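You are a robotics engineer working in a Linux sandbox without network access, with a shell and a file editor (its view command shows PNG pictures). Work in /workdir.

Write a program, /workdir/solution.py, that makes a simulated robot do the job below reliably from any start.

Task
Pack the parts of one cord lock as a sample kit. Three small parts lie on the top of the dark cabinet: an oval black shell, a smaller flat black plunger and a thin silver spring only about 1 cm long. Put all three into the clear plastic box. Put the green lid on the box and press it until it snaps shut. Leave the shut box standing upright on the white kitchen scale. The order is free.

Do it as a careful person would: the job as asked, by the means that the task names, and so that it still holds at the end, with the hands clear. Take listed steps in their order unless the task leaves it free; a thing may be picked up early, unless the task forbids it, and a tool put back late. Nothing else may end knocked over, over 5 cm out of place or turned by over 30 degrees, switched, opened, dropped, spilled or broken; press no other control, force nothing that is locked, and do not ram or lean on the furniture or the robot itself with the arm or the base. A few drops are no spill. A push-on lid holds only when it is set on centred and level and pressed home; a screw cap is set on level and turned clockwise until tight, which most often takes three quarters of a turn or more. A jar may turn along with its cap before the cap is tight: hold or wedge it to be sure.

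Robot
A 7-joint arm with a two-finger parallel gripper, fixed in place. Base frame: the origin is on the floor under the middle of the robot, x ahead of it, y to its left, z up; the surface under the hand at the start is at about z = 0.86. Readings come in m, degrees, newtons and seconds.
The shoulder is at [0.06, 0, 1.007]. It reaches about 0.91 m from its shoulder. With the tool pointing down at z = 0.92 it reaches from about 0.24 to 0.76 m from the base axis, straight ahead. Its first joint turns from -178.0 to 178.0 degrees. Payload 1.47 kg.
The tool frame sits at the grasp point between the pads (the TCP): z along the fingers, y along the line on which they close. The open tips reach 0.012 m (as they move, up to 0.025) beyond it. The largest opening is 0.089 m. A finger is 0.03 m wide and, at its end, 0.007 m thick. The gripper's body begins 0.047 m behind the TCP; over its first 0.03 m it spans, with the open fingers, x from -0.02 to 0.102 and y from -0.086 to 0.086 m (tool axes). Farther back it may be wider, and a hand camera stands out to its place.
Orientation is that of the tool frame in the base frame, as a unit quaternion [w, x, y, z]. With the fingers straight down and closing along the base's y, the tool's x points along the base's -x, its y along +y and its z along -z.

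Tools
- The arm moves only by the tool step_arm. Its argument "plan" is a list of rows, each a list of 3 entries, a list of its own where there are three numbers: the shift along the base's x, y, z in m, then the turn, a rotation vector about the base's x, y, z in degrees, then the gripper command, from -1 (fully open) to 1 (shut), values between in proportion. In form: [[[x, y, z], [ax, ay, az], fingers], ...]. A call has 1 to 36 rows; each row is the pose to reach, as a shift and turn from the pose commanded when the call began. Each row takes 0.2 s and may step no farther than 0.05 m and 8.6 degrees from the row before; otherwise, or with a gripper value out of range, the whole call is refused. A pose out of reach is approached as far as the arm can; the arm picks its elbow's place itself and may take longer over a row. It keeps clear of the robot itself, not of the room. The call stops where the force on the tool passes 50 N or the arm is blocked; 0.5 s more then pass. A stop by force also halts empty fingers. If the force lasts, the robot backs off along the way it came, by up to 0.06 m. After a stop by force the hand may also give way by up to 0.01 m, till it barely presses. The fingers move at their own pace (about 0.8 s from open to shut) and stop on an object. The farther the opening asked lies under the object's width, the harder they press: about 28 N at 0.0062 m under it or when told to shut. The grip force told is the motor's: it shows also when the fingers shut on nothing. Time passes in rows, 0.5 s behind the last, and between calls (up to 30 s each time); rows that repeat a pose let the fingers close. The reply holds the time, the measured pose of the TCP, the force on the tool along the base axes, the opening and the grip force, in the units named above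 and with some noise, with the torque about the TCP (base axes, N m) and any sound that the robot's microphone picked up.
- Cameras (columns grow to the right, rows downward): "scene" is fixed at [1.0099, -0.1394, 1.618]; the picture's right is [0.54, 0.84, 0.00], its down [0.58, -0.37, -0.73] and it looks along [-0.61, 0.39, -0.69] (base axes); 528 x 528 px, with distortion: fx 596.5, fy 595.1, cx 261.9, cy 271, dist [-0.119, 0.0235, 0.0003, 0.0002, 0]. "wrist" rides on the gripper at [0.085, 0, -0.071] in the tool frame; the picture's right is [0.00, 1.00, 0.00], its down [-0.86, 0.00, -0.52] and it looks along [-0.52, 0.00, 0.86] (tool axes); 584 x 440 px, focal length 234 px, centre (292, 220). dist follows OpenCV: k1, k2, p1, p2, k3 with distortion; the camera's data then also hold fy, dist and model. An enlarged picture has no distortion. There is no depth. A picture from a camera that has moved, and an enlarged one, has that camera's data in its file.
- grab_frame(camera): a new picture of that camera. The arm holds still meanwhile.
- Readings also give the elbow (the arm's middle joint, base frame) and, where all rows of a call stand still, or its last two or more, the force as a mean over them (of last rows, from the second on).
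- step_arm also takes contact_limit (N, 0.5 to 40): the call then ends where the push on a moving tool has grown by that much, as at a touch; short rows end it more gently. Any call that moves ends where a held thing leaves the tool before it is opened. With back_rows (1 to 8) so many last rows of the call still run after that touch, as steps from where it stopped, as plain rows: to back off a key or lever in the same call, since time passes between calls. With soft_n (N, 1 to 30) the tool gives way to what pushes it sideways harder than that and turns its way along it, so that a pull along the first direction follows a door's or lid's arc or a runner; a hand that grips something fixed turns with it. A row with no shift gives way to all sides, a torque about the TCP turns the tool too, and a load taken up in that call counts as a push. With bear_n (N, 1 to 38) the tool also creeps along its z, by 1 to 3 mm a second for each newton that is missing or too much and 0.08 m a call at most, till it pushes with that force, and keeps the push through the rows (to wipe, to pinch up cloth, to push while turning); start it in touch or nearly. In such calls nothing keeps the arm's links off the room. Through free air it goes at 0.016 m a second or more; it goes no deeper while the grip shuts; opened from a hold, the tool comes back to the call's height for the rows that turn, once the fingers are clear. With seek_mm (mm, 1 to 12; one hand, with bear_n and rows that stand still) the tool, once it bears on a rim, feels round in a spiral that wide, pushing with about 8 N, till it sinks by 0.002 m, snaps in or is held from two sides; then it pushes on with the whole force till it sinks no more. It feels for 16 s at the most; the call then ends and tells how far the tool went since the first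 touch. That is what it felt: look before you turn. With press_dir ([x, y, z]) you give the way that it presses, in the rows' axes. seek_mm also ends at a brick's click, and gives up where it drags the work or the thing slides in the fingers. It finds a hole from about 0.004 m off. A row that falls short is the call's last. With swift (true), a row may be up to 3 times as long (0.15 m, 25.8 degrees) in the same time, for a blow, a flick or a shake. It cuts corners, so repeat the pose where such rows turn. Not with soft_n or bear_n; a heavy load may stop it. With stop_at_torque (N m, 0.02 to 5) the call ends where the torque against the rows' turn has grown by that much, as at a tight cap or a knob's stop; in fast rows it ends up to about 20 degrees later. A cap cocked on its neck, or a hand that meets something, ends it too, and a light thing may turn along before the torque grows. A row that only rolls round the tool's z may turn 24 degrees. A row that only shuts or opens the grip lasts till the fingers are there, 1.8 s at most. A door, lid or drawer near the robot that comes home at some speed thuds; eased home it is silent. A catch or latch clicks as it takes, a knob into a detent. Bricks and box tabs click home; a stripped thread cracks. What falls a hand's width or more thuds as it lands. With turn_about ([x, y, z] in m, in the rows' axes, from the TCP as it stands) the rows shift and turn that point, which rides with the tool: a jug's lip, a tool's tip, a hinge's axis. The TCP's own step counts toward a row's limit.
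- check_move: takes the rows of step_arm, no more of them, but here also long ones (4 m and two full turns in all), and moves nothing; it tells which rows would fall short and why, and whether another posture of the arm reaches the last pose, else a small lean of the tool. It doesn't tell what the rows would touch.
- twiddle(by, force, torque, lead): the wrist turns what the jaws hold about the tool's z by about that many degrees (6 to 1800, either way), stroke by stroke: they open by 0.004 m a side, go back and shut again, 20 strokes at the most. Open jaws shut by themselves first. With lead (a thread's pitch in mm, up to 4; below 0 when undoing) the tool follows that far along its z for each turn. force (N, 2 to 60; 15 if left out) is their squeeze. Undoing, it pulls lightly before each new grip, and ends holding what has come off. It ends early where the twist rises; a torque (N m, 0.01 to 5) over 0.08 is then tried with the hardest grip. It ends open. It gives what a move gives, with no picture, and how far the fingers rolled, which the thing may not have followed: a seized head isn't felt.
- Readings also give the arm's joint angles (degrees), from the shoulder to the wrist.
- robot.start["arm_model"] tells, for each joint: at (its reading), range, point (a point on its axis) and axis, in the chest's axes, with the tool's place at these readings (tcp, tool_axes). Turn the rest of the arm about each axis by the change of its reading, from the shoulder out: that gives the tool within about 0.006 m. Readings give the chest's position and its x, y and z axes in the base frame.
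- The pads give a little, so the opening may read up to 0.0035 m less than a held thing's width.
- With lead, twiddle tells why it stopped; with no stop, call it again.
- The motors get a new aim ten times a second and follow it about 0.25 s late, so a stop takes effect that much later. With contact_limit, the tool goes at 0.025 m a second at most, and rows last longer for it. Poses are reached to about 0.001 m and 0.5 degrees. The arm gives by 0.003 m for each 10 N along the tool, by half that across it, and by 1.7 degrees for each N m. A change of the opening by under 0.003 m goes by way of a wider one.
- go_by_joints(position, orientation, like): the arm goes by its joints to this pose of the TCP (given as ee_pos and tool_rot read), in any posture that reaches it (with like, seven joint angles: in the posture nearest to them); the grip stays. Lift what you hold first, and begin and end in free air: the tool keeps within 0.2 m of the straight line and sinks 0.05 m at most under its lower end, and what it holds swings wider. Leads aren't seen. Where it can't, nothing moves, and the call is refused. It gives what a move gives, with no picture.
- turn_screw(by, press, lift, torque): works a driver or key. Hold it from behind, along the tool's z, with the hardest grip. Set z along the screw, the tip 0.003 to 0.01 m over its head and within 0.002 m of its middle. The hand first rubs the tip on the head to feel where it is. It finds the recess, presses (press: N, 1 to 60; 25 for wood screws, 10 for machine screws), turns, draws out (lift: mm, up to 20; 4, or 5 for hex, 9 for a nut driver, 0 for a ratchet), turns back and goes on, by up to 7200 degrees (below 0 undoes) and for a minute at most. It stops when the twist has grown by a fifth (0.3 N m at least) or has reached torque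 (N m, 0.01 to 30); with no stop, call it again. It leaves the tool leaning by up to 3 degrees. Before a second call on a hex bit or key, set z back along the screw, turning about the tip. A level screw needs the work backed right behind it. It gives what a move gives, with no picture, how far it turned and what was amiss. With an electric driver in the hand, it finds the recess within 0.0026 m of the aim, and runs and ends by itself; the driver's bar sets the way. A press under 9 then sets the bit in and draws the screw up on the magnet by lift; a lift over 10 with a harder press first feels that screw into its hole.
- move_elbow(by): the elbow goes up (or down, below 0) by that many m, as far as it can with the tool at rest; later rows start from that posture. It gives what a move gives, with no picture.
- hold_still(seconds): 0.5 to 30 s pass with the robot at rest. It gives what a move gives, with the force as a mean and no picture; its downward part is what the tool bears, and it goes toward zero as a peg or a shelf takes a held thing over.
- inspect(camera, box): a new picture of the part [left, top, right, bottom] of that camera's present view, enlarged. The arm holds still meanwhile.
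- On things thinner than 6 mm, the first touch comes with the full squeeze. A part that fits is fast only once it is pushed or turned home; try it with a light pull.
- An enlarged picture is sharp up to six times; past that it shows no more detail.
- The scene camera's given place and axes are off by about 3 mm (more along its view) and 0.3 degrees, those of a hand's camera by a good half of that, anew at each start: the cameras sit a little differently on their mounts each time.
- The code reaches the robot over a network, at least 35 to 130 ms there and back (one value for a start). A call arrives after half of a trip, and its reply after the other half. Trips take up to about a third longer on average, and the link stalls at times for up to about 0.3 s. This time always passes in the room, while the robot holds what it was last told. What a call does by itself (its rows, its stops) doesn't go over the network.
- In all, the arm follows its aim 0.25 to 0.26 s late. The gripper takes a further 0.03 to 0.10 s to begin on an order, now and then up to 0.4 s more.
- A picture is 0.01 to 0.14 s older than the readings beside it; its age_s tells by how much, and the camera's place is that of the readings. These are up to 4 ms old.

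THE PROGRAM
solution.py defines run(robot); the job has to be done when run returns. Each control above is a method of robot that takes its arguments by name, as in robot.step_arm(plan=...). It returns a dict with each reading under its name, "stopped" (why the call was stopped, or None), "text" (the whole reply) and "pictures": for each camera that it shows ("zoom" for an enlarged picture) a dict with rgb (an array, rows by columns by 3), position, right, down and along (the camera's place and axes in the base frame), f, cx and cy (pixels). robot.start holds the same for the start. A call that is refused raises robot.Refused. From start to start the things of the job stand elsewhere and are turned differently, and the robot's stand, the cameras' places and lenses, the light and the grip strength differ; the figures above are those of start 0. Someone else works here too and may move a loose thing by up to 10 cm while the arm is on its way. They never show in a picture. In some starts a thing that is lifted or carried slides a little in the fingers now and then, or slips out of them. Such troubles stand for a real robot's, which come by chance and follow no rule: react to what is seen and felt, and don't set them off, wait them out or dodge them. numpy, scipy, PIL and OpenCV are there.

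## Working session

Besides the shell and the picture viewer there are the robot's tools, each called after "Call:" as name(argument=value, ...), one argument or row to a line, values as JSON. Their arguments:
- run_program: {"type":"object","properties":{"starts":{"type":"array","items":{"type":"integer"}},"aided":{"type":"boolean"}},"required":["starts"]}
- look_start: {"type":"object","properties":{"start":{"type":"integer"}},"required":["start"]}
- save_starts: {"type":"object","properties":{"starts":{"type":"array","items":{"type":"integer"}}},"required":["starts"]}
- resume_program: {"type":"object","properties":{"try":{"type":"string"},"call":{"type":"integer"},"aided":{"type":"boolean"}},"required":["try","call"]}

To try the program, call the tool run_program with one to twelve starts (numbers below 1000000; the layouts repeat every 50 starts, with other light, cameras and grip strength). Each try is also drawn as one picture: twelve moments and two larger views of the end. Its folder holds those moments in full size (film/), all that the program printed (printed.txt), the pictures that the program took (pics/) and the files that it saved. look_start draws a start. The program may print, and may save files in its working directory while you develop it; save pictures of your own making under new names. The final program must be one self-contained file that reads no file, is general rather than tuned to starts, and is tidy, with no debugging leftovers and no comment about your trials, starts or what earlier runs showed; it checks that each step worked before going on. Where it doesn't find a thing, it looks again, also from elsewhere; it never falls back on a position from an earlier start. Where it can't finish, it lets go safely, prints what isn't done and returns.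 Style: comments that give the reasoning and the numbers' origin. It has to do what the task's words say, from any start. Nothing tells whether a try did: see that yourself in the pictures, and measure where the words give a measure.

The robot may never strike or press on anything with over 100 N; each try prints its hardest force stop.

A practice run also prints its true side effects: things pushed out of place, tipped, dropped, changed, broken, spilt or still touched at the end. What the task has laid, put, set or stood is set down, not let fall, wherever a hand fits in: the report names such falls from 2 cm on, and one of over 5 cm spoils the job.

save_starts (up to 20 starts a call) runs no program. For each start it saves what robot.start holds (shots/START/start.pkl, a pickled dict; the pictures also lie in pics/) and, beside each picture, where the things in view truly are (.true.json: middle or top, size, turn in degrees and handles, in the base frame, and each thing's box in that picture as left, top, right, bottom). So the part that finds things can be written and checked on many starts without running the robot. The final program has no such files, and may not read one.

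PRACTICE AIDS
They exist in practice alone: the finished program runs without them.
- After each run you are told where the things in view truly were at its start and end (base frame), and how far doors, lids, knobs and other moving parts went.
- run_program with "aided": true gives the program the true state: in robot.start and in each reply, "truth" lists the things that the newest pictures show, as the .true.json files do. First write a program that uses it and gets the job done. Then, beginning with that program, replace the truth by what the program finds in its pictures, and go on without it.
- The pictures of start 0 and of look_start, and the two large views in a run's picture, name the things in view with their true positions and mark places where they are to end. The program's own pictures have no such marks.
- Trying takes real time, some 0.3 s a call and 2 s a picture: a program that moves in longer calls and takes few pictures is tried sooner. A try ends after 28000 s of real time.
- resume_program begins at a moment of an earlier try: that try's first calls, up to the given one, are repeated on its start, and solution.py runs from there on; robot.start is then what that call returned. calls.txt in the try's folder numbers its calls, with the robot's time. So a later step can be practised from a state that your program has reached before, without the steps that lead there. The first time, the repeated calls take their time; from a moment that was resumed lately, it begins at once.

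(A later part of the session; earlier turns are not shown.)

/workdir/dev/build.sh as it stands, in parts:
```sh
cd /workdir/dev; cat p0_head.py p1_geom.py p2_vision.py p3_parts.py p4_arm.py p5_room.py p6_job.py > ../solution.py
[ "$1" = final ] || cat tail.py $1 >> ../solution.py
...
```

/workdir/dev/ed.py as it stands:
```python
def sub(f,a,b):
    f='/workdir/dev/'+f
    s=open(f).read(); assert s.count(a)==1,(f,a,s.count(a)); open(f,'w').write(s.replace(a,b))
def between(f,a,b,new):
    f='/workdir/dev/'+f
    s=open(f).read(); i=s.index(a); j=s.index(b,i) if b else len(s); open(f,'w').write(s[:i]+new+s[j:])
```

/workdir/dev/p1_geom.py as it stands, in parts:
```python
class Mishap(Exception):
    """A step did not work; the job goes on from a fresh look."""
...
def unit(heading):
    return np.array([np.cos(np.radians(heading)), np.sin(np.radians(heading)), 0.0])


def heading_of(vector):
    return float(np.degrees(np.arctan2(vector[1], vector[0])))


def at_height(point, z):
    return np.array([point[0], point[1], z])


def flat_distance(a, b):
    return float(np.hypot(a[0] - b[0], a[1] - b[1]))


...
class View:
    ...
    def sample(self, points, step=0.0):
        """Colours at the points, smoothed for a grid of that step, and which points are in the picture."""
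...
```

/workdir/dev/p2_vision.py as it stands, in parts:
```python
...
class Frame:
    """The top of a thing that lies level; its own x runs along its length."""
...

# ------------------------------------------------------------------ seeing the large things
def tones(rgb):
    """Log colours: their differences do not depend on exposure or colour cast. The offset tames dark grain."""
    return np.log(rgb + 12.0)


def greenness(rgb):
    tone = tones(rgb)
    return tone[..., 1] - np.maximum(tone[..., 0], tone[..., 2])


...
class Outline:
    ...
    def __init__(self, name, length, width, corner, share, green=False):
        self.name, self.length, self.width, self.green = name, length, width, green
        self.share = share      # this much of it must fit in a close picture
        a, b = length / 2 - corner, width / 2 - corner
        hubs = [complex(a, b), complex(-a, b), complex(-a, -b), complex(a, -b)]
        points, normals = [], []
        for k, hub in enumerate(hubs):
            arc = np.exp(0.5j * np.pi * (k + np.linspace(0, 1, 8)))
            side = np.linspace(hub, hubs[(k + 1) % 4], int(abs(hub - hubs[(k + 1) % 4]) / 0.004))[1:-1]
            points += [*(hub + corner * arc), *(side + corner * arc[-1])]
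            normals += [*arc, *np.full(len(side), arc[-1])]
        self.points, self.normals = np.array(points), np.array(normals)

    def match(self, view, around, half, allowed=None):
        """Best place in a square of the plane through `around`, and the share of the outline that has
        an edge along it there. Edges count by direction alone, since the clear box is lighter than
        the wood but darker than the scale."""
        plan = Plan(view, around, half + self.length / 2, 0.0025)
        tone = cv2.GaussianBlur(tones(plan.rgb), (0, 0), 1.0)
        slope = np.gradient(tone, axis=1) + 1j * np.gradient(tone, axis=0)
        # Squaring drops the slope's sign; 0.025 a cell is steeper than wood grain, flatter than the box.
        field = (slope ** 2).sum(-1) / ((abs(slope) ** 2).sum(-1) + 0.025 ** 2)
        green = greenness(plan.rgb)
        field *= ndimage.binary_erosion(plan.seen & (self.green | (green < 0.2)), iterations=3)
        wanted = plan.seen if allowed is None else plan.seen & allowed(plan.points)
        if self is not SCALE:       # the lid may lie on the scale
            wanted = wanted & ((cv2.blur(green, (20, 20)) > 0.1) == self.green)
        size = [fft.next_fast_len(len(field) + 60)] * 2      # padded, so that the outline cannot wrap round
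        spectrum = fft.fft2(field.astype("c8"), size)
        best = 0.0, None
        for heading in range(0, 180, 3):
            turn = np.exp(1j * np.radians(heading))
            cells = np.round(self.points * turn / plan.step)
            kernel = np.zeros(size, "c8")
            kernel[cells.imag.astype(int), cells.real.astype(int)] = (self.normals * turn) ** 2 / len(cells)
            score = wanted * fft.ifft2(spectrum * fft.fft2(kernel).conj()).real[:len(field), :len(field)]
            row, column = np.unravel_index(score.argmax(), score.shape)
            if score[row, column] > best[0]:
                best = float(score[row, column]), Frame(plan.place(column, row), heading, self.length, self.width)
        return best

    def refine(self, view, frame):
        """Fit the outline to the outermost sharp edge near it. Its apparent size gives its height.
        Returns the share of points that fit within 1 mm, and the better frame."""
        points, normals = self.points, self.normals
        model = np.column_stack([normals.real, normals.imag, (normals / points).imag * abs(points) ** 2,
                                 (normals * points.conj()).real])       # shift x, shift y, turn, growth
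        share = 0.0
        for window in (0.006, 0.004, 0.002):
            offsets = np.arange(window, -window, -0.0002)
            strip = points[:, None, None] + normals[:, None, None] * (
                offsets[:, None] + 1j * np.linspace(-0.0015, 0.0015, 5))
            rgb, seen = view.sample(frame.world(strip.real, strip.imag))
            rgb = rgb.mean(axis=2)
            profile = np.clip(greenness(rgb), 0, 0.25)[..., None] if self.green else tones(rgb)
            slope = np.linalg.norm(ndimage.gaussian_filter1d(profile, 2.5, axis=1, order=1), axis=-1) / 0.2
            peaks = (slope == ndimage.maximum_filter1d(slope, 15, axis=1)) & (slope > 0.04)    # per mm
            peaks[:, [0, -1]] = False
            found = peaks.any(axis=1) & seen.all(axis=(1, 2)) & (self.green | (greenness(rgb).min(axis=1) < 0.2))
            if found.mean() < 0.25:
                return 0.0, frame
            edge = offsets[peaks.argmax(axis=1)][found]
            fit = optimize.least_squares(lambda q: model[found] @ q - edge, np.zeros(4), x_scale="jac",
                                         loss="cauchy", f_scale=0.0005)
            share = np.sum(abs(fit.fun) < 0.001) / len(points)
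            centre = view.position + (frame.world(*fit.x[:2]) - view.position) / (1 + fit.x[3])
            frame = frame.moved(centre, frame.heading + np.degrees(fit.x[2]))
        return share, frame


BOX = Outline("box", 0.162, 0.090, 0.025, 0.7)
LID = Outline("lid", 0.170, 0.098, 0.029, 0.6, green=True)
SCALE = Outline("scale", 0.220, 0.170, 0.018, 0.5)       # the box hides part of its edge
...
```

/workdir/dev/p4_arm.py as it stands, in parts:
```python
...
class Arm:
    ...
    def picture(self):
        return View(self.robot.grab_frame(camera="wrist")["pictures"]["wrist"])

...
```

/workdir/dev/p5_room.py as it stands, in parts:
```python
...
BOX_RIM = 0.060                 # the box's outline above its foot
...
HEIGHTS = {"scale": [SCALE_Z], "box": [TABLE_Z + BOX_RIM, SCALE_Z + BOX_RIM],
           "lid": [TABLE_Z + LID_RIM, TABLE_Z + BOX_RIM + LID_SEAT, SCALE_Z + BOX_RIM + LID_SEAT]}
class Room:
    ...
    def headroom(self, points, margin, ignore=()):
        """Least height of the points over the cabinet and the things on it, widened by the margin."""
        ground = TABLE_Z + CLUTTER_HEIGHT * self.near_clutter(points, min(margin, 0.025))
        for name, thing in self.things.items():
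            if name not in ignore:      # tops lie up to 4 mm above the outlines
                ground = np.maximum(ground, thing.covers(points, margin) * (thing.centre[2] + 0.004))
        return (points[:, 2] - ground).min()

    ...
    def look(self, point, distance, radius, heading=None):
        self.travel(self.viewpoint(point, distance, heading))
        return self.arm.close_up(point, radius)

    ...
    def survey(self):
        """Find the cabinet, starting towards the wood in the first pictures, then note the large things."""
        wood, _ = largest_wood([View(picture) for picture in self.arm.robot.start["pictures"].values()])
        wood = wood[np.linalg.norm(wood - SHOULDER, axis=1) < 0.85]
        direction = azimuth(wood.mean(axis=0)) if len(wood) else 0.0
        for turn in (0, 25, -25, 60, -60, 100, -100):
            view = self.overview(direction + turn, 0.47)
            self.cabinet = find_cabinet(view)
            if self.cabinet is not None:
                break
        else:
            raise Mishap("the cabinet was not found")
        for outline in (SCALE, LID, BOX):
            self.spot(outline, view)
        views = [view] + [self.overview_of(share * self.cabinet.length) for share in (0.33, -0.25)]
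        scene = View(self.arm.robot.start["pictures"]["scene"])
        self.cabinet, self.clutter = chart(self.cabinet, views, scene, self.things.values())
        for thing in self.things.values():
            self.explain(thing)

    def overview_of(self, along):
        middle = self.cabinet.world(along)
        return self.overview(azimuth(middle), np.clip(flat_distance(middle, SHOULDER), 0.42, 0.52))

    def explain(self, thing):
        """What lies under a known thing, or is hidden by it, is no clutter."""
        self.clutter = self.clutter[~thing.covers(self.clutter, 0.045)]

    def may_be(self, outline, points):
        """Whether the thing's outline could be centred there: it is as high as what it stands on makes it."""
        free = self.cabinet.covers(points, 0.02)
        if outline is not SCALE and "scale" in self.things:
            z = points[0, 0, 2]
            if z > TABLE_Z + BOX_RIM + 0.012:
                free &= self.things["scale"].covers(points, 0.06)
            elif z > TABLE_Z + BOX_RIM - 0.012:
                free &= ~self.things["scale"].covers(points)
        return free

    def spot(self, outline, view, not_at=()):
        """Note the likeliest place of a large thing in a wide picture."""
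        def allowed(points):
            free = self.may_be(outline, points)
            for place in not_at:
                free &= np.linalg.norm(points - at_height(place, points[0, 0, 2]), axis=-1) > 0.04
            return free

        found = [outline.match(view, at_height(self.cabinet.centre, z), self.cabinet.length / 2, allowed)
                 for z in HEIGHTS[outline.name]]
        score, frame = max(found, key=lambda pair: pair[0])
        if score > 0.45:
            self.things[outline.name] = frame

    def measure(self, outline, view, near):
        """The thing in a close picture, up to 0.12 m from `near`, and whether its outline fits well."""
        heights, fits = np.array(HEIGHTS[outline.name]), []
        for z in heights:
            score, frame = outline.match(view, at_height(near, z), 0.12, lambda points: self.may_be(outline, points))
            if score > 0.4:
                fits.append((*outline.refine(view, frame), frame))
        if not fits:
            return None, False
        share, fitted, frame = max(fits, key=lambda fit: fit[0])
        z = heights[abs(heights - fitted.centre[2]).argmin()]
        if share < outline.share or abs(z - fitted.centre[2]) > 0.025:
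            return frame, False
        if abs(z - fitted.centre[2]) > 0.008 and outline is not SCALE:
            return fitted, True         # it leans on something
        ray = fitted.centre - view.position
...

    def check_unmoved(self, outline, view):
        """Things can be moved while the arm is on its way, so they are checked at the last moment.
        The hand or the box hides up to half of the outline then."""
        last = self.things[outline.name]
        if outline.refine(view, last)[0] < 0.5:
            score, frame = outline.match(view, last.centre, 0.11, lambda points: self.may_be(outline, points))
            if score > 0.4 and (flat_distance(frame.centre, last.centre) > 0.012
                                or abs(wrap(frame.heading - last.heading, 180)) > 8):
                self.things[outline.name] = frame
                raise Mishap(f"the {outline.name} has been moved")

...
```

```bash
cd /workdir/dev; cat p6_job.py
```

```text
# ------------------------------------------------------------------ the job
class RimGrip:
    """A pinch from above on a long side of the box or lid. `side` tells on which side of the tool's y
    the thing lies, `offset` how far the hand is from the middle of that side, `depth` how far down the tips go."""

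    def __init__(self, side, depth, pitch=0.0, offset=0.0):
        self.side, self.pitch, self.offset = side, pitch, offset
        self.depth = depth + 0.015 * np.tan(np.radians(abs(pitch)))

    def pose(self, thing, flip, roll=0.0):
        heading = facing(thing.heading + flip, thing.centre)
        # Both rims are about 0.042 m from the middle.
        rim = thing.centre + self.offset * unit(heading) + self.side * 0.042 * unit(heading + 90)
        pose = Pose(rim, heading, self.pitch, self.side * roll)
        return pose.shifted((self.depth - TIP) * pose.R[:, 2])


def corners(thing, height):
    """Points round the top and the foot of a thing."""
    x, y = np.meshgrid(np.linspace(-0.5, 0.5, 5) * thing.length, np.linspace(-0.5, 0.5, 3) * thing.width)
    top = thing.world(x.ravel(), y.ravel())
    return np.vstack([top, top - UP * height])


def strain(pose):
    return abs(pose.heading - azimuth(pose.p))


class Job:
    SAG = 6.0       # degrees by which the box hangs when held by one tapered wall
    SLOTS = {"shell": -0.025, "spring": 0.0, "plunger": 0.025}      # along the box; leaves room for the fingers

    def __init__(self, robot):
        self.arm = Arm(robot)
        self.room = Room(self.arm)
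        self.pan = None             # the weighing pan, once it has been measured
        self.way_back = None        # the pose that puts the held thing back on the cabinet
        self.lid_way = None         # how the lid was taken from the cabinet
        self.tried = []             # all grips so far
        self.released = set()       # parts let go of on the box's floor
        self.packed = set()
        self.on_scale = False

    # -------------------------------------------------------------- taking and leaving
    def cheapest(self, name, choices):
        """Choices are (cost, grip pose, ...). A grip much like an earlier one costs more, so that a second try differs."""
        if not choices:
            raise Mishap(f"the {name} is out of reach")

        def cost(choice):
            return choice[0] + 25 * sum(flat_distance(old.p, choice[1].p) < 0.015
                                        and np.linalg.norm(old.turn_to(choice[1])) < 20 for old in self.tried)

        return min(choices, key=cost)[1:]

    def holds(self, least):
        if not least < self.arm.width < 0.03:
            raise Mishap("the fingers hold nothing")

    def release(self, opening, rise):
        self.arm.grip(opening)
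        self.room.leave()
        self.arm.rise(rise)

    def let_go(self):
        """After a mishap: put back whatever is still held, and lift the hand clear."""
        arm, room = self.arm, self.room
        if room.held is not None:
            with contextlib.suppress(Mishap):
                self.holds(0.001)
                room.travel(self.way_back.shifted(UP * 0.02))
            with contextlib.suppress(Mishap):       # down by touch, also if the way back was barred
                self.holds(0.001)
                foot = arm.pose.world(room.load)[:, 2].min()
                arm.feel(arm.pose.shifted(UP * (TABLE_Z - foot)), slow=0.025, beyond=0.012)
        room.leave()
        with contextlib.suppress(Mishap):
            arm.grip(min(arm.width + 0.01, FULL_OPEN))
        with contextlib.suppress(Mishap):
            arm.rise(max(1.0 - arm.pose.p[2], 0.01))

    # -------------------------------------------------------------- the box
    def measure_pan(self):
        """The pan lies 0.018 m behind the scale's middle; display and button are on the side away from the wall."""
        scale, _ = self.room.locate(SCALE, 0.36)
        heading = scale.heading + (180 if scale.along @ self.room.cabinet.across < 0 else 0)
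        self.pan = Frame(scale.centre + 0.018 * unit(heading), heading - 90, 0.146, 0.14)

    def check_scale(self, view):
        pan, self.pan = self.pan, None      # it is measured anew if the check fails
        self.room.check_unmoved(SCALE, view)
        self.pan = pan

    def stands_on_pan(self, box):
        return self.pan.covers(box.centre, -0.03) and abs(box.centre[2] - SCALE_Z - BOX_RIM) < 0.008

    def box_goal(self):
        """Crosswise on the front half of the pan, where the hand has room from the wall.
        It is shifted and turned towards the robot only if the lid could not be put on otherwise."""
        options = [Frame(self.pan.world(x, y) + UP * BOX_RIM, self.pan.heading + turn, BOX.length, BOX.width)
                   for turn in (0, 12, -12) for x in (0, 0.01, -0.01) for y in (-0.02, -0.028)]
        return next((goal for goal in options if self.lid_grips(goal)), options[0])

    def move_box(self, box):
        arm, room, goal = self.arm, self.room, self.box_goal()
        choices = []
        for side, flip, end, pitch, offset in itertools.product(
                (1, -1), (0, 180), (0, 180), range(-10, 41, 5), (0, 0.02, -0.02, 0.04, -0.04)):
            grip = RimGrip(side, 0.021, pitch, offset)
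            place = grip.pose(goal, end, self.SAG)
            if not room.allows(place.shifted(UP * 0.03)):
                continue
            for roll in np.arange(self.SAG, 37, 5):
                pick = grip.pose(box, flip, roll)
                if room.allows(pick.shifted(UP * 0.015)):
                    cost = abs(pitch) + 2 * roll + 600 * abs(offset) + 0.1 * (strain(pick) + strain(place))
                    choices.append((cost, pick, place, grip.pose(box, flip, self.SAG)))
                    break
        pick, place, level = self.cheapest("box", choices)
        arm.opening = 0.035
        room.travel(pick.shifted(-0.055 * pick.R[:, 2]))
        room.check_unmoved(BOX, arm.picture())
        self.tried.append(pick)
        if arm.run(steps(arm.pose, [pick], 0.005), contact_limit=3):
            raise Mishap("the fingers met something above the box")
        arm.grip(0.0)
        self.holds(0.001)
        room.take("box", level, corners(box, BOX_RIM))
        self.way_back = pick
        arm.rise(0.015)
        room.travel(place.shifted(UP * 0.02))
        self.holds(0.001)
        if abs(arm.feel(place, slow=0.015, beyond=0.012, force=2)) > 0.015:
            raise Mishap("the box did not come down on the scale")
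        self.release(0.03, 0.04)

    # -------------------------------------------------------------- the parts
    def contents(self, box):
        floor = box.centre - UP * (BOX_RIM - BOX_FLOOR - 0.003)
        view = self.room.look(floor, 0.22, 0.06)
        parts = find_parts(view, floor, 0.1, on_wood=False)
        return {part.kind for part in parts if box.covers(part.centre, -0.012)}

    def part_grip(self, part):
        """The pose with the fingertips on the cabinet either side of the part, and the opening. The spring
        is taken by its ends: across its 3 mm of round the pads ride over it. A pitched hand stands on one
        corner of each tip, so it grips near that corner."""
        room, choices = self.room, []
        ground = at_height(part.centre, part.centre[2] - 0.003)
        best, skews = (90, (0, 10, -10, 20, -20)) if part.kind == "spring" else (0, (0, 15, -15, 30, -30, 50, -50, 90))
        leans = [(0, slide) for slide in (0, 0.006, -0.006, 0.01, -0.01)]
        leans += [(pitch, -0.01 * np.sign(pitch)) for pitch in (6, 12, 18, 24, 30, 36, -6, -12)]
        for flip, skew, spare, (pitch, slide) in itertools.product((0, 180), skews, (0.016, 0.009), leans):
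            cosine, sine, _ = abs(unit(best + skew))
            opening = part.width * cosine + part.length * sine + spare
            pose = Pose(ground, facing(part.heading + flip + best + skew, ground), pitch)
            pose = pose.shifted(-pose.R @ [slide, 0, TIP])
            pose = pose.shifted(UP * (ground[2] - pose.world(hull(opening))[:, 2].min()))
            if room.allows(pose.shifted(UP * 0.012)):
                tight = sum(room.headroom(pose.world(hull(opening)), margin, [part.kind]) < -0.001
                            for margin in (0.007, 0.003, 0.0, -0.005, -0.015))
                cost = (20 * tight ** 2 + 40 * np.sin(np.radians(1.6 * abs(skew))) + pitch ** 2 / 20 + abs(pitch)
                        + 0.05 * strain(pose) - 1000 * spare + 500 * abs(slide))
                choices.append((cost, pose, opening))
        return self.cheapest(part.kind, choices)

    def slot(self, box, kind):
        """The pose that has the held part on the box's floor. Only along the box is there room for the knuckles."""
        floor = box.world(np.sign(box.along @ self.room.cabinet.along) * self.SLOTS[kind]) - UP * (BOX_RIM - BOX_FLOOR)
        heading = azimuth(floor) + wrap(box.heading + 90 - azimuth(floor), 180)
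        for pitch in (8, 12, 16, 20):
            pose = Pose(floor, heading, pitch)
            pose = pose.shifted(-pose.R @ [-0.004, 0, TIP] + UP * 0.011 * np.sin(np.radians(pitch)))
            if self.room.allows(pose.shifted(UP * 0.075)):
                return pose
        raise Mishap("the inside of the box is out of reach")

    def pack(self, part):
        arm, room, kind = self.arm, self.room, part.kind
        slot = self.slot(room.things["box"], kind)
        pick, arm.opening = self.part_grip(part)
        room.travel(pick.shifted(UP * 0.045))
        self.tried.append(pick)
        if abs(arm.feel(pick)) > 0.0025:
            raise Mishap(f"the fingers did not come down beside the {kind}")
        arm.grip(0.0)
        self.holds(0.002)
        room.take(kind, arm.pose, corners(part, 0.003))
        self.way_back = pick
        arm.rise(0.012)
        room.travel(slot.shifted(UP * 0.075))
        self.holds(0.002)
        if not -0.004 < arm.feel(slot, slow=0.012) < 0.012:
            raise Mishap(f"the {kind} did not come down on the box's floor")
        self.release(arm.width + 0.007, 0.075)
        self.released.add(kind)

    # -------------------------------------------------------------- the lid
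    def lid_grips(self, box):
        """The ways in which an upright hand can hold the lid over this box, and push it from the same side."""
        seat = box.moved(box.centre + UP * LID_SEAT, box.heading)
        ways = []
        for grip, end in itertools.product((RimGrip(1, 0.001), RimGrip(-1, 0.001)), (0, 180)):
            pose = grip.pose(seat, end).shifted(UP * 0.026)
            if self.room.allows(pose) and self.room.allows(pose.shifted(-grip.side * 0.023 * pose.R[:, 1])):
                ways.append((grip, end))
        return ways

    def lid_choice(self, lid, box):
        choices = []
        for (grip, end), flip, roll in itertools.product(self.lid_grips(box), (0, 180), range(0, 26, 5)):
            pick = grip.pose(lid, flip, roll)
            if self.room.allows(pick.shifted(UP * 0.02)):
                cost = 4 * roll + 0.2 * (strain(pick) + strain(grip.pose(box, end)))
                choices.append((cost, pick, grip, flip, roll, end))
        return self.cheapest("lid", choices)[1:]

    def take_lid(self, lid, grip, flip, roll, depth=LID_RIM):
        """Pinch the raised rim. It stands only 4 mm over the recess, so the inner finger first touches down in that."""
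        arm, room = self.arm, self.room
        pick = grip.pose(lid, flip, roll)
        arm.opening = 0.03
        room.travel(pick.shifted(UP * 0.04))
        room.check_unmoved(LID, arm.picture())
        self.tried.append(pick)
        if abs(arm.feel(pick, slow=0.012, beyond=0.012)) > 0.012:
            raise Mishap("the inner finger did not come down on the lid")
        arm.rise(0.0003 + 0.00016 * roll)
        arm.grip(0.0)
        self.holds(0.005)
        room.take("lid", grip.pose(lid, flip), corners(lid, depth))
        return pick

    def fetch_lid(self, box):
        room = self.room
        # Box and lid in hand are measured with the hand turned the same way, so the camera's mounting error cancels.
        grip, _, _, end = self.lid_choice(room.things.get("lid") or room.locate(LID)[0], box)
        box, _ = room.locate(BOX, 0.25, grip.pose(box, end).heading)
        if not self.stands_on_pan(box):
            raise Mishap("the box has been moved")
        lid, _ = room.locate(LID)
        grip, flip, roll, end = self.lid_choice(lid, box)
        self.way_back = self.take_lid(lid, grip, flip, roll)
        self.lid_way = grip, grip.pose(box, end).heading
        self.put_lid(box)

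    def retake_lid(self, lid):
        """The lid lies on the box but is not shut: lift it by the same side as before and seat it anew."""
        grip, heading = self.lid_way
        box = self.room.things["box"]
        if flat_distance(lid.centre, box.centre) < 0.01:        # its skirt has taken the box along
            box = self.room.things["box"] = box.moved(at_height(lid.centre, box.centre[2]), lid.heading)
        self.take_lid(lid, grip, 180 * round((heading - lid.heading) / 180), 0)
        if self.arm.snapped:
            self.release(0.024, 0.02)
        else:
            self.put_lid(box)

    def put_lid(self, box):
        """The skirt clears the box's flange by 0.5 mm a side, less than the arm can aim. So the lid is laid
        on 2 mm towards the hand, where its near side sinks over the flange, and is then pushed home."""
        arm, room = self.arm, self.room
        grip, heading = self.lid_way
        seat = grip.pose(box.moved(box.centre + UP * LID_SEAT, box.heading), 180 * round((heading - box.heading) / 180))
        arm.rise(0.012)
        room.travel(seat.shifted(UP * 0.026))
        self.holds(0.005)
        share, held = LID.refine(arm.picture(), room.carried())
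        if share < 0.35:
            raise Mishap("the lid has shifted in the fingers")
        turned = Pose(seat.p, arm.measured.heading + wrap(box.heading - held.heading, 180))
        seat = turned.at(at_height(box.centre - turned.R @ arm.measured.local(held.centre), seat.p[2]))
        inward = grip.side * unit(box.heading + 180 * round((heading - box.heading) / 180) - 90)
        # A tab that lands on an end of the box stops the lid 18 mm high; the skirt stops it 9 mm high.
        for along in (0.0, 0.0014, -0.0014, 0.0028, -0.0028, 0.0042, -0.0042):
            goal = seat.shifted(along * box.along - 0.002 * inward)
            arm.move([arm.pose.at(at_height(arm.pose.p, seat.p[2] + 0.024)), goal.shifted(UP * 0.024)], 0.003)
            height = arm.feel(goal, slow=0.024)
            self.holds(0.005)
            if height < 0.0135:
                break
        if not -0.004 < height < 0.0135:
            raise Mishap("the lid did not go down over the box")
        self.release(0.022, 0.02 - height)
        if height > 0.004:
            self.push_lid(box, inward)
        room.things["lid"] = held.moved(box.centre + UP * LID_SEAT, box.heading)
        self.press_lid(room.things["lid"])

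    def push_lid(self, box, inward):
        """Push the near skirt with the back of the shut fingers (7 mm thick) until the far skirt drops
        off the flange. The last 3 mm, which cover all errors, just slide the box along."""
        arm = self.arm
        touch = arm.pose.at(box.centre - (LID.width / 2 + 0.007) * inward + UP * (TIP + 0.001))
        start = touch.shifted(-0.009 * inward)
        arm.opening = 0.0
        arm.move([start.at(at_height(start.p, arm.pose.p[2]))], 0.01)
        if arm.run(steps(arm.pose, [start], 0.004), contact_limit=2):
            raise Mishap("the lid does not lie where it was put")
        arm.run(steps(start, [touch.shifted(0.003 * inward)] * 3, 0.001), contact_limit=4)
        arm.move([start, start.shifted(UP * 0.025)], 0.006)

    def press_lid(self, lid):
        """Press the middle with shut fingers, first gently; 30 N is well within what a kitchen scale bears."""
        arm, room = self.arm, self.room
        headings = sorted(azimuth(lid.centre) + np.arange(-100, 101, 20), key=lambda h: abs(h - arm.pose.heading))
        poses = [Pose(lid.centre, heading, pitch) for pitch in (0, 6, 12, 18) for heading in headings]
        poses = [pose.shifted(-pose.R @ [-0.015 * np.sign(pose.pitch), 0, TIP]) for pose in poses]
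        pose = next((pose for pose in poses if room.allows(pose.shifted(UP * 0.02), 0.0)), None)
        if pose is None:
            raise Mishap("the lid is out of reach")
        arm.opening = 0.0
        room.travel(pose.shifted(UP * 0.02))
        for force in (12, 30):
            arm.feel(pose, beyond=0.02, force=force)
            arm.move([pose.shifted(UP * 0.012)], 0.005)
            if arm.snapped:
                return
        raise Mishap("the lid did not snap")

    def move_shut_box(self, lid):
        arm, room, goal = self.arm, self.room, self.box_goal()
        grip, flip, roll, end = self.lid_choice(lid, goal)
        self.way_back = self.take_lid(lid, grip, flip, roll, BOX_RIM + LID_SEAT)
        room.things.pop("box", None)
        place = grip.pose(goal.moved(goal.centre + UP * LID_SEAT, goal.heading), end)
        arm.rise(0.015)
        room.travel(place.shifted(UP * 0.02))
        if abs(arm.feel(place, slow=0.018)) > 0.015:
            raise Mishap("the shut box did not come down on the scale")
        self.release(0.024, 0.02)

    # -------------------------------------------------------------- the order of work
    def step(self):
        """Look at the state of things and do what is next. True once all is done. The box goes on the scale
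        first: there it is within easy reach, and the parts show against the white."""
        room = self.room
        if room.cabinet is None:
            room.survey()
        if self.pan is None:
            self.measure_pan()
        if self.arm.snapped:
            lid, view = room.locate(LID)
            self.check_scale(view)
            self.on_scale = self.stands_on_pan(lid.moved(lid.centre - UP * LID_SEAT, lid.heading))
            if not self.on_scale:
                self.move_shut_box(lid)
            return self.on_scale
        if self.lid_way is not None:
            lid, _ = room.locate(LID)
            if lid.centre[2] > TABLE_Z + BOX_RIM:
                self.retake_lid(lid)
                return False
        box, view = room.locate(BOX, 0.27)
        if self.pan.covers(box.centre, 0.03):
            self.check_scale(view)
        self.on_scale = self.stands_on_pan(box)
        if not self.on_scale:
            self.move_box(box)
            return False
        self.packed = self.contents(box)
        for kind in PARTS:
            part = None if kind in self.packed else room.locate_part(kind)
            if part is not None:
                self.pack(part)
                return False
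            if kind in self.released:       # it was let go of in the box and lies nowhere else
                self.packed.add(kind)
        if len(self.packed) < len(PARTS):
            raise Mishap("a part was not found")
        self.fetch_lid(box)
        return False

    def left_to_do(self):
        left = [f"the {kind} is not in the box" for kind in PARTS if kind not in self.packed]
        return left + ["the lid is not shut"] * (not self.arm.snapped) + ["the box is not on the scale"] * (not self.on_scale)


def run(robot):
    job = Job(robot)
    for _ in range(12):     # six steps do the job; the rest are for mishaps
        try:
            if job.step():
                print("Done: the three parts are in the shut box, which stands on the scale.")
                return
        except Mishap as mishap:
            print(f"Going on from a fresh look, since {mishap}.")
            job.let_go()
    print(f"Not done: {'; '.join(job.left_to_do())}.")
```

```bash
cd /workdir/dev; cat tail.py data.py truth.py t_meas.py t_reach.py
```

```text
# ================= dev logging (not part of the final program)
import functools, traceback, time
_T = {}; _LOG = open('log.txt', 'w'); _N = {'box': 'spare lidded box', 'lid': 'lid', 'scale': 'kitchen scale', 'shell': 'cord lock shell', 'plunger': 'cord lock plunger', 'spring': 'small spring'}
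_S = {'t': 0, 'n': 0}
def _log(*a):
    print(f"[{_S['n']:3d} {_S['t']:5.1f}]", *a, file=_LOG, flush=True)
def _v(p): return '(' + ','.join(f'{x:.4f}' for x in p) + ')'
def _p(p): return f'{_v(p.p)} h{p.heading:.1f} p{p.pitch:.1f} r{p.roll:.1f}'
def _err(name, f):
    t = _T.get(_N[name])
    if f is None or not t or 'centre' not in t: return ''
    d = (f.centre - t['centre']) * 1000
    return f" err along {d @ f.along:.1f} across {d @ f.across:.1f} yaw {wrap(f.heading - t['yaw'], 90):.1f} tilt {t.get('tilt')} z {t['foot_top_z']}"
def _f(f): return 'None' if f is None else f'{_v(f.centre)} h{f.heading:.1f} {f.length*1000:.1f}x{f.width*1000:.1f}'
def _wrap(owner, name, after=None, before=None):
    g = globals() if owner is None else None
    fn = g[name] if g else getattr(owner, name)
    def w(*a, **k):
        if before: before(*a, **k)
        r = fn(*a, **k)
        if after: after(r, *a, **k)
        return r
    if g: g[name] = w
    else: setattr(owner, name, w)
class _Robot:
    def __init__(s, r): s.r = r; s.start = r.start; s.Refused = r.Refused; s.note(r.start, None)
    def __getattr__(s, n):
        def f(**k):
            o = getattr(s.r, n)(**k); _S['n'] += 1; s.note(o, k.get('plan') and k['plan'][-1][2]); return o
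        return f
    def note(s, reply, g):
        _S['t'] = reply.get('time', _S['t'])
        if g is not None: _S['g'] = g
        for t in reply.get('truth') or []:
            o = _T.get(t['name']); _T[t['name']] = t
            if o and 'centre' in t and t['name'] != _N.get(_S.get('held')) and np.linalg.norm(np.array(o['centre']) - t['centre']) > 0.012:
                _log('  TRUTH moved', t['name'], o['centre'], '->', t['centre'], t.get('yaw'), t.get('tilt'))
        x = reply.get('stopped')
        if x and 'as much as was asked' not in x: _log('  STOP', x[:300])
        if reply.get('heard'): _log('  HEARD', reply['heard'])
_wrap(Arm, 'feel', lambda r, a, goal, **k: _log(f'  feel {r*1000:.1f} xy err {flat_distance(goal.p, a.measured.p)*1000:.1f} at', _p(a.measured), 'w', a.width))
_wrap(Arm, 'grip', lambda r, a, o: _log(f'  grip {o:.4f} -> {a.width}'))
_wrap(Room, 'travel', lambda r, a, goal: np.linalg.norm(goal.p - a.arm.measured.p) > 0.003 and _log('  travel off', _p(goal), _p(a.arm.measured)))
_wrap(Outline, 'match', lambda r, o, *a, **k: _log(f'  match {o.name} {r[0]:.2f}', _f(r[1])))
_wrap(Outline, 'refine', lambda r, o, *a: _log(f'  refine {o.name} {r[0]:.2f}', _f(r[1]), _err(o.name, r[1])))
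_wrap(None, 'find_cabinet', lambda r, v: _log('cabinet', _f(r)))
_wrap(Room, 'parts_on_cabinet', lambda r, *a, **k: _log('  parts', *[f'[{p.kind} {_f(p)}{_err(p.kind, p)[:36]}]' for p in r]))
_wrap(Job, 'contents', lambda r, *a: _log('contents', r))
_wrap(Job, 'part_grip', lambda r, j, p: _log('  part_grip', _p(r[0]), f'open {r[1]:.3f} skew {wrap(r[0].heading - p.heading, 180):.0f}'))
for _n in ('move_box', 'pack', 'fetch_lid', 'retake_lid', 'put_lid', 'push_lid', 'press_lid', 'move_shut_box', 'let_go'):
    _wrap(Job, _n, before=lambda *a, _n=_n, **k: _log(_n.upper(), getattr(a[-1], 'kind', '')))
def _rel():
    L, B = _T.get('lid'), _T.get('spare lidded box')
    if L and B and 'centre' in L:
        d = (np.array(L['centre']) - B['centre']) * 1000
        _log(f"  lid-box u {d @ unit(L['yaw']):.1f} v {d @ unit(L['yaw'] + 90):.1f} z {d[2]:.0f} tilt {L['tilt']} yaw {wrap(L['yaw'] - B['yaw'], 180)}")
_wrap(Job, 'push_lid', lambda *a: _rel(), lambda *a: _rel())
_wrap(Mishap, '__init__', before=lambda s, m: _log('MISHAP', m))
_wrap(Room, 'take', lambda r, s, n, *a: _S.update(held=n))
_wrap(Room, 'leave', lambda r, s: _S.update(held=None))
def print(*a, **k):
    import builtins
    if 'file' in k: builtins.print(*a, **k)
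    else:
        _log('PRINT', *a) if not a[0].startswith('Going') else None
        if not a[0].startswith('Going'): builtins.print(*a)
def _clut(r, s):
    x, y = s.cabinet.local(s.clutter); lab = np.round(x / 0.05) * 100 + np.round(y / 0.05)
    _log('clutter', round(s.cabinet.length, 2), len(x), sorted({(round(a / 0.05) * 5, round(b / 0.05) * 5) for a, b in zip(x, y)}))
_wrap(Room, 'survey', _clut)
_wrap(Room, 'check_unmoved', before=lambda s, o, v: _log('  CHECK', o.name))
_run = run
def run(robot):
    t0 = time.time()
    try: _run(_Robot(robot))
    except Exception:
        _log(traceback.format_exc()); raise
    _log('END real', round(time.time() - t0))
import json,glob,cv2,numpy as np,os
def load(f):
    d=json.load(open(f[:-4]+'.json')); d['rgb']=cv2.imread(f)[...,::-1].copy(); return d
def pics(run,kind): return [load(f) for f in sorted(glob.glob(f'/workdir/runs/{run}/pics/*_{kind}.png'))]
def src(*names):
    return ''.join(open(f'/workdir/dev/{n}.py').read() for n in names)
def sheet(ims,cols,out='/workdir/dev/m.png',maxw=1800):
    H=max(i.shape[0] for i in ims);W=max(i.shape[1] for i in ims);o=[]
    for i in ims:
        if i.ndim==2: i=np.dstack([i]*3)
        c=np.zeros((H+2,W+2,3),np.uint8); c[:i.shape[0],:i.shape[1]]=np.clip(i,0,255); o.append(c)
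    while len(o)%cols: o.append(o[0]*0)
    s=np.vstack([np.hstack(o[r:r+cols]) for r in range(0,len(o),cols)])
    if s.shape[1]>maxw: f=maxw/s.shape[1]; s=cv2.resize(s,None,fx=f,fy=f,interpolation=cv2.INTER_AREA)
    cv2.imwrite(out,s[...,::-1])
def logpics(run):
    """picture files in the order of the calls that took them, with the wrapper's call number"""
    calls=[l.split() for l in open(f'/workdir/runs/{run}/calls.txt')]
    ns=[int(c[0]) for c in calls if c[-1] in('inspect','grab_frame')]
    fs=[f for f in sorted(glob.glob(f'/workdir/runs/{run}/pics/*.png'),key=lambda f:int(os.path.basename(f).split('_')[0])) if not os.path.basename(f).startswith('000')]
    return dict(zip(ns,fs))
import sys,json,glob,pickle; sys.path.insert(0,'/workdir/dev')
from data import *
exec(src('p0_head','p1_geom','p2_vision','p3_parts','p4_arm','p5_room','p6_job'))
def layout(n):
    T={}
    for f in glob.glob(f'/workdir/shots/{n}/**/*.true.json',recursive=True):
        d=json.load(open(f)); 
        for t in (d if isinstance(d,list) else d.get('things',d.get('truth'))): T[t['name']]=t
    return T
if __name__=='__main__':
    print(glob.glob('/workdir/shots/5/*/*')); T=layout(5); print(T.keys()); print(T.get('kitchen scale pan'))
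from t_box import *
class R(Room):
    def __init__(s): s.things={}; s.cabinet=Frame([0,0,0],0,9,9)
import time
res={}
for pre in ('029','028'):
  for d in sorted(glob.glob(f'/workdir/runs/{pre}_start*')):
    run=os.path.basename(d); L=logpics(run); seen={}; room=R()
    for l in open(d+'/log.txt'):
        m=re.search(r'refine (\w+) ([\d.]+) \(([-\d.]+),([-\d.]+),([\d.]+)\) h([-\d.]+).*along ([-\d.]+) across ([-\d.]+) yaw ([-\d.]+) tilt (\d+) z \[([\d.]+), ([\d.]+)',l)
        if not m: continue
        name=m.group(1); s,x,y,z,h,a,c,yaw,tilt,z0,z1=map(float,m.groups()[1:]); n=int(l[1:4]); o={'box':BOX,'lid':LID,'scale':SCALE}[name]
        t=Frame([x,y,z1-0.002],h).world(-a/1000,-c/1000); v=View(load(L[n])); u,w=v.project(t); key=(name,round(z1,2),tilt>2)
        if 'wrist' in L[n] or not(200<u<384 and 130<w<310) or n in seen.get(key,[]) or len(seen.get(key,[]))>=3: continue
        seen.setdefault(key,[]).append(n); f,good=room.measure(o,v,t)
        res.setdefault(key,[]).append((flat_distance(f.centre,t)*1000,good,f.tilt,o.refine(v,f)[0],o.refine(v,f,True)[1].tilt))
        if not good or flat_distance(f.centre,t)>0.007 or f.tilt>0.1: print(run,n,key,np.round(res[key][-1],2),f.centre[2].round(4))
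for k,r in sorted(res.items()): r=np.array(r); print(k,len(r),'err max',r[:,0].max().round(1),'good',r[:,1].mean(),'share',r[:,3].min().round(2),np.median(r[:,3]).round(2),'free tilt',np.median(r[:,4]).round(1),r[:,4].max().round(1))
from truth import *
def slack(pose):
    offset = pose.world([0, 0, -0.247]) - SHOULDER
    along = offset @ pose.R[:, 2]; aside = np.sqrt(offset @ offset - along ** 2)
    return 0.639-np.hypot(along, aside - 0.076)
rows=[]
for n in range(40):
    T=layout(n); p=T.get('kitchen scale pan')
    if not p: rows.append((9,n)); continue
    pan=Frame(p['top'],p['yaw'],0.146,0.14)
    def best(xs,ys,turns,offs):
        return max(slack(RimGrip(s,0.001,0,o).pose(Frame(pan.world(x,y)+UP*(BOX_RIM+LID_SEAT),pan.heading+t),e).shifted(UP*0.026)) for x in xs for y in ys for t in turns for o in offs for s in(1,-1) for e in (0,180))
    rows.append((best([0],[-0.02],[0],[0]),n,flat_distance(pan.centre,SHOULDER),wrap(azimuth(pan.centre)-pan.heading-90),best([0],[-0.035],[0],[0]),best([0,.012,-.012],[-0.035],[0],[0]),best([0,.012,-.012],[-0.035],[0,15,-15],[0]),best([0,.012,-.012],[-0.035],[0],[0,.02,-.02])))
for r in sorted(rows)[:10]: print(r[1],*[f'{x*1000:.0f}' for x in (r[2],r[0],*r[4:])],f'ang {r[3]:.0f}')
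print([r[1] for r in rows if r[0]==9])
far=[]
for n in range(40):
    T=layout(n); far.append((n,*[round(flat_distance(np.array(T[k]['centre']),SHOULDER),2) if k in T else 0 for k in ('spare lidded box','lid','cord lock shell','cord lock plunger')]))
for i in (1,2,3,4): print(sorted([(f[i],f[0]) for f in far])[::-1][:6])
```

```bash
cd /workdir/dev; grep -n "class Frame\|class Plan" p*.py; cat t_box.py; tail -c 300 p1_geom.py
```

```text
p2_vision.py:3:class Plan:
p2_vision.py:19:class Frame:
from truth import *
import re
def boxcases(prefixes,per=7):
    for pre in prefixes:
      for d in sorted(glob.glob(f'/workdir/runs/{pre}_start*')):
        run=os.path.basename(d); L=logpics(run); lines=open(d+'/log.txt').read().split('\n'); truth=None; calls={}
        for l in lines:
            m=re.search(r'refine box ([\d.]+) \(([-\d.]+),([-\d.]+),([\d.]+)\) h([-\d.]+).*along ([-\d.]+) across ([-\d.]+) yaw ([-\d.]+) tilt (\d+) z \[([\d.]+), ([\d.]+)',l)
            if m:
                s,x,y,z,h,a,c,yaw,tilt,z0,z1=map(float,m.groups()); f=Frame([x,y,z1-0.001],h)
                truth=f.world(-a/1000,-c/1000); calls[int(l[1:4])]=truth
            elif 'match box' in l and truth is not None: calls.setdefault(int(l[1:4]),truth)
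            elif 'match box' in l: calls[int(l[1:4])]=None
        first=next(v for v in calls.values() if v is not None); k=0; kinds={}
        for n,t in calls.items():
            t=first if t is None else t
            v=View(load(L[n])); u,w=v.project(t); wide='wrist' in L[n]
            if not(40<u<544 and 40<w<(250 if wide else 400)): continue
            key=(wide,t[2]>0.93); kinds[key]=kinds.get(key,0)+1
            if kinds[key]<=(per if key[1] else 2): yield run,n,v,t,wide
def field_of(plan,lo,hi):
    tone = cv2.GaussianBlur(tones(plan.rgb), (0, 0), 1.0)
    slope = np.gradient(tone, axis=1) + 1j * np.gradient(tone, axis=0)
    power=(abs(slope) ** 2).sum(-1)
    field = (slope ** 2).sum(-1) / (power + lo ** 2)
    if hi: field=field/(1+(ndimage.maximum_filter(power,5)/hi**2)**2)
    return field*ndimage.binary_erosion(plan.seen & (greenness(plan.rgb) < 0.2), iterations=3)
def scores(plan,field):
    size = [fft.next_fast_len(len(field) + 60)] * 2; spectrum = fft.fft2(field.astype("c8"), size); best=np.zeros(field.shape)
    for heading in range(0, 180, 3):
        turn = np.exp(1j * np.radians(heading)); cells = np.round(BOX.points * turn / plan.step); kernel = np.zeros(size, "c8")
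        kernel[cells.imag.astype(int), cells.real.astype(int)] = (BOX.normals * turn) ** 2 / len(cells)
        best=np.maximum(best,fft.ifft2(spectrum * fft.fft2(kernel).conj()).real[:len(field), :len(field)])
    return best
if __name__=='__main__':
    V=[(0.025,0),(0.012,0),(0.012,0.5),(0.008,0.5),(0.012,0.4)]; R={}
    for run,n,v,t,wide in boxcases(['029','028'],4):
        plan=Plan(v,t,0.35 if wide else 0.2,0.0025); near=np.linalg.norm(plan.points-t,axis=-1)
        row=[]
        for lo,hi in V:
            s=scores(plan,field_of(plan,lo,hi)); row.append((s[near<0.008].max(),s[near>0.025].max()))
        R.setdefault((wide,t[2]>0.93),[]).append(row)
    for k,r in R.items():
        r=np.array(r); print('wide' if k[0] else 'zoom','scale' if k[1] else 'wood',len(r))
        for i,p in enumerate(V): print('  ',p,'true min/med',r[:,i,0].min().round(2),np.median(r[:,i,0]).round(2),'false med/max',np.median(r[:,i,1]).round(2),r[:,i,1].max().round(2),'margin',np.sort(r[:,i,0]-r[:,i,1])[:4].round(2))
 * pixels)
        flat = [np.clip(c, -9, 9999).reshape(len(c), -1).astype("f4") for c in (u, v)]
        colours = cv2.remap(rgb, *flat, cv2.INTER_LINEAR, borderMode=cv2.BORDER_REPLICATE)
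        return colours.reshape(points.shape), (u > 0) & (u < self.width - 1) & (v > 0) & (v < self.height - 1)
```

```bash
cd /workdir/dev; cat > /tmp/e1.py <<'EOF'
import sys; sys.path.insert(0,'/workdir/dev')
from ed import *
between('p2_vision.py','class Frame:','# ------------------------------------------------------------------ seeing the large','''class Frame:
    """The top of a thing; its own x runs along its length. It lies level unless `up` tells otherwise."""

    def __init__(self, centre, heading, length=0.0, width=0.0, up=UP):
        self.centre, self.heading, self.length, self.width = np.array(centre, float), heading, length, width
        along = unit(heading) - UP * (unit(heading) @ up) / up[2]
        self.up, self.along = up, along / np.linalg.norm(along)
        self.across = np.cross(up, self.along)
        self.tilt = float(np.degrees(np.arccos(min(up[2], 1.0))))
        self.highest = self.centre[2] + (abs(self.along[2]) * length + abs(self.across[2]) * width) / 2

    def world(self, x, y=0.0):
        return self.centre + np.multiply.outer(x, self.along) + np.multiply.outer(y, self.across)

    def local(self, points):
        """Along and across, as seen from above."""
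        offset = np.asarray(points) - self.centre
        return offset @ unit(self.heading), offset @ unit(self.heading + 90)

    def moved(self, centre, heading, up=UP):
        return Frame(centre, heading, self.length, self.width, up)

    def raised(self, height):
        return self.moved(self.centre + UP * height, self.heading)

    def covers(self, points, margin=0.0):
        x, y = self.local(points)
        return (abs(x) < self.length / 2 + margin) & (abs(y) < self.width / 2 + margin)


''')
between('p2_vision.py','        points, normals = [], []\n','    def match','''        points, normals, weights = [], [], []
        for k, hub in enumerate(hubs):
            arc = np.exp(0.5j * np.pi * (k + np.linspace(0, 1, 8)))
            side = np.linspace(hub, hubs[(k + 1) % 4], int(abs(hub - hubs[(k + 1) % 4]) / 0.004))[1:-1]
            points += [*(hub + corner * arc), *(side + corner * arc[-1])]
            normals += [*arc, *np.full(len(side), arc[-1])]
            # Each corner and each side counts an eighth, or any two long lines would pass for the thing.
            weights += [*np.full(8, 1 / 64), *np.full(len(side), 1 / 8 / len(side))]
        self.points, self.normals, self.weights = np.array(points), np.array(normals), np.array(weights)

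''')
sub('p2_vision.py','''        # Squaring drops the slope's sign; 0.025 a cell is steeper than wood grain, flatter than the box.
        field = (slope ** 2).sum(-1) / ((abs(slope) ** 2).sum(-1) + 0.025 ** 2)
''','''        power = (abs(slope) ** 2).sum(-1)
        field = (slope ** 2).sum(-1) / (power + 0.012 ** 2)     # squaring drops the sign; under 0.012 a cell is grain
        if self is BOX:     # clear plastic never makes as hard an edge as the white scale does
            field /= 1 + (ndimage.maximum_filter(power, 5) / 0.8 ** 2) ** 2
''')
sub('p2_vision.py','''            kernel[cells.imag.astype(int), cells.real.astype(int)] = (self.normals * turn) ** 2 / len(cells)
''','''            np.add.at(kernel, (cells.imag.astype(int), cells.real.astype(int)), (self.normals * turn) ** 2 * self.weights)
''')
between('p2_vision.py','    def refine(','BOX = Outline','''    def refine(self, view, frame, tilting=False):
        """Fit the outline to the outermost sharp edge near it. Its apparent size gives its height, and
        its apparent shape its tilt. Returns the share of it that fits within 1 mm, and the better frame."""
        share = 0.0
        for window in (0.02, 0.015, 0.01) * tilting + (0.006, 0.004, 0.002):
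            offsets = np.arange(window, -window, -0.0002)
            strip = self.points[:, None, None] + self.normals[:, None, None] * (
                offsets[:, None] + 1j * np.linspace(-0.0015, 0.0015, 5))
            rgb, seen = view.sample(frame.world(strip.real, strip.imag))
            rgb = rgb.mean(axis=2)
            profile = np.clip(greenness(rgb), 0, 0.25)[..., None] if self.green else tones(rgb)
            slope = np.linalg.norm(ndimage.gaussian_filter1d(profile, 2.5, axis=1, order=1), axis=-1) / 0.2
            peaks = (slope == ndimage.maximum_filter1d(slope, 15, axis=1)) & (slope > 0.04)    # per mm
            peaks[:, [0, -1]] = False
            found = peaks.any(axis=1) & seen.all(axis=(1, 2)) & (self.green | (greenness(rgb).min(axis=1) < 0.2))
            if found.mean() < 0.25:
                return 0.0, frame
            edge = offsets[peaks.argmax(axis=1)][found]
            # How far each point seems to move outwards for a small shift and turn of the thing.
            points = frame.world(self.points.real, self.points.imag)[found]
            normals = frame.world(self.normals.real, self.normals.imag)[found] - frame.centre
            rays = points - view.position
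            pull = normals - np.outer((normals * rays).sum(axis=1) / (rays @ frame.up), frame.up)
            model = np.hstack([pull, np.cross(points - frame.centre, pull) * (tilting, tilting, 1)])
            fit = optimize.least_squares(lambda q: model @ q - edge, np.zeros(6), lambda q: model, x_scale="jac",
                                         loss="cauchy", f_scale=max(window / 12, 0.0005))
            share = self.weights[found] @ (abs(fit.fun) < 0.001)
            turn = Rotation.from_rotvec(fit.x[3:] * (tilting, tilting, 1))
            if turn.apply(frame.up)[2] < 0.5 or np.linalg.norm(fit.x[:3]) > 0.1:
                return 0.0, frame
            frame = frame.moved(frame.centre + fit.x[:3], heading_of(turn.apply(frame.along)), turn.apply(frame.up))
        return share, frame


''')
sub('p2_vision.py','0.025, 0.7)','0.025, 0.75)')
between('p5_room.py','    def may_be(','    def check_unmoved','''    def may_be(self, outline, points):
        """Whether the thing's outline could be centred there. The box is as high as what it stands on makes it."""
        free = self.cabinet.covers(points, 0.02)
        if outline is BOX and "scale" in self.things:
            scale = self.things["scale"]
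            free &= scale.covers(points, 0.06) if points[0, 0, 2] > HEIGHTS["box"][0] + 0.012 else ~scale.covers(points)
        return free

    def spot(self, outline, view, not_at=()):
        """The likeliest place of a large thing in a wide picture, or None."""
        def allowed(points):
            free = self.may_be(outline, points)
            for place in not_at:
                free &= np.linalg.norm(points - at_height(place, points[0, 0, 2]), axis=-1) > 0.04
            return free

        found = [outline.match(view, at_height(self.cabinet.centre, z), self.cabinet.length / 2, allowed)
                 for z in HEIGHTS[outline.name]]
        score, frame = max(found, key=lambda pair: pair[0])
        return frame if score > 0.45 else None

    def measure(self, outline, view, near):
        """The thing in a close picture, up to 0.12 m from `near`, and whether its outline fits well."""
        heights, fits = np.array(HEIGHTS[outline.name]), []
        for z in heights:
            score, frame = outline.match(view, at_height(near, z), 0.12, lambda points: self.may_be(outline, points))
            if score > 0.4:
                fits.append((*outline.refine(view, frame), frame))
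        if not fits:
            return None, False
        share, fitted, frame = max(fits, key=lambda fit: fit[0])
        z = heights[abs(heights - fitted.centre[2]).argmin()]
        if outline is LID and (share < 0.95 or abs(z - fitted.centre[2]) > 0.006):      # it may lean on something
            tilted_share, tilted = max((outline.refine(view, fit[2], True) for fit in fits), key=lambda fit: fit[0])
            if tilted_share >= max(share, outline.share) and tilted.tilt > 3:
                return tilted, True
        if share < outline.share or abs(z - fitted.centre[2]) > 0.025:
            return frame, False
        if abs(z - fitted.centre[2]) > 0.008 and outline is not SCALE:
            return fitted, True         # it lies on something
        ray = fitted.centre - view.position
        return fitted.moved(view.position + ray * (z - view.position[2]) / ray[2], fitted.heading), True

    def guesses(self, outline):
        """Places worth a close look: where the thing was last seen, then what wide pictures from several
        places suggest. In those the clear box does not show on the white scale, so that is tried as well."""
        if outline.name in self.things:
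            yield self.things[outline.name].centre
        if outline is BOX and "scale" in self.things:
            yield self.things["scale"].centre + UP * BOX_RIM
        tried = []
        for along in (0.0, -0.25, 0.25, 0.0):
            frame = self.spot(outline, self.overview_of(along), tried)
            if frame is not None:
                tried.append(frame.centre)
                yield frame.centre

    def locate(self, outline, distance=0.3, heading=None):
        """A large thing, measured from straight above it, and that picture."""
        for place in self.guesses(outline):
            for _ in range(3):      # follow it if it lies off the picture's middle
                view = self.look(place, distance, outline.length / 2 + 0.05, heading)
                frame, good = self.measure(outline, view, place)
                if good:
                    self.things[outline.name] = frame
                    self.explain(frame)
                if frame is None or flat_distance(frame.centre, place) < 0.03:
                    break
                place = frame.centre
            if good:
                return frame, view
        raise Mishap(f"the {outline.name} was not found")

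''')
sub('p5_room.py','''            self.spot(outline, view)
''','''            frame = self.spot(outline, view)
            if frame is not None:
                self.things[outline.name] = frame
''')
sub('p5_room.py','(thing.centre[2] + 0.004))','(thing.highest + 0.004))')
EOF
python /tmp/e1.py && timeout 570 python t_meas.py
```

```text
029_start2 109 ('lid', 0.91, True) [3.2  1.   6.62 1.   6.66] 0.8974
029_start2 131 ('lid', 0.91, True) [3.4  1.   6.45 1.   6.44] 0.8973
029_start2 141 ('lid', 0.91, True) [3.4  1.   6.56 1.   6.57] 0.8974
029_start5 42 ('scale', 0.88, False) [0.   0.   0.   0.49 2.27] 0.878
028_start6 107 ('scale', 0.88, False) [ 3.54  0.    0.    0.41 18.04] 0.878
028_start8 101 ('scale', 0.88, False) [ 2.5   0.    0.    0.47 12.15] 0.878
028_start9 9 ('scale', 0.88, False) [0.   0.   0.   0.4  1.33] 0.878
('box', 0.92, False) 25 err max 3.7 good 1.0 share 0.84 1.0 free tilt 0.7 24.3
('box', 0.94, False) 60 err max 3.9 good 1.0 share 0.81 0.98 free tilt 2.3 45.5
('lid', 0.89, False) 13 err max 3.9 good 1.0 share 0.92 1.0 free tilt 0.7 2.6
('lid', 0.91, True) 3 err max 3.4 good 1.0 share 1.0 1.0 free tilt 6.6 6.7
('lid', 0.95, False) 13 err max 3.8 good 1.0 share 1.0 1.0 free tilt 0.6 3.6
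('scale', 0.88, False) 50 err max 5.9 good 0.92 share 0.4 0.76 free tilt 6.2 27.0
```

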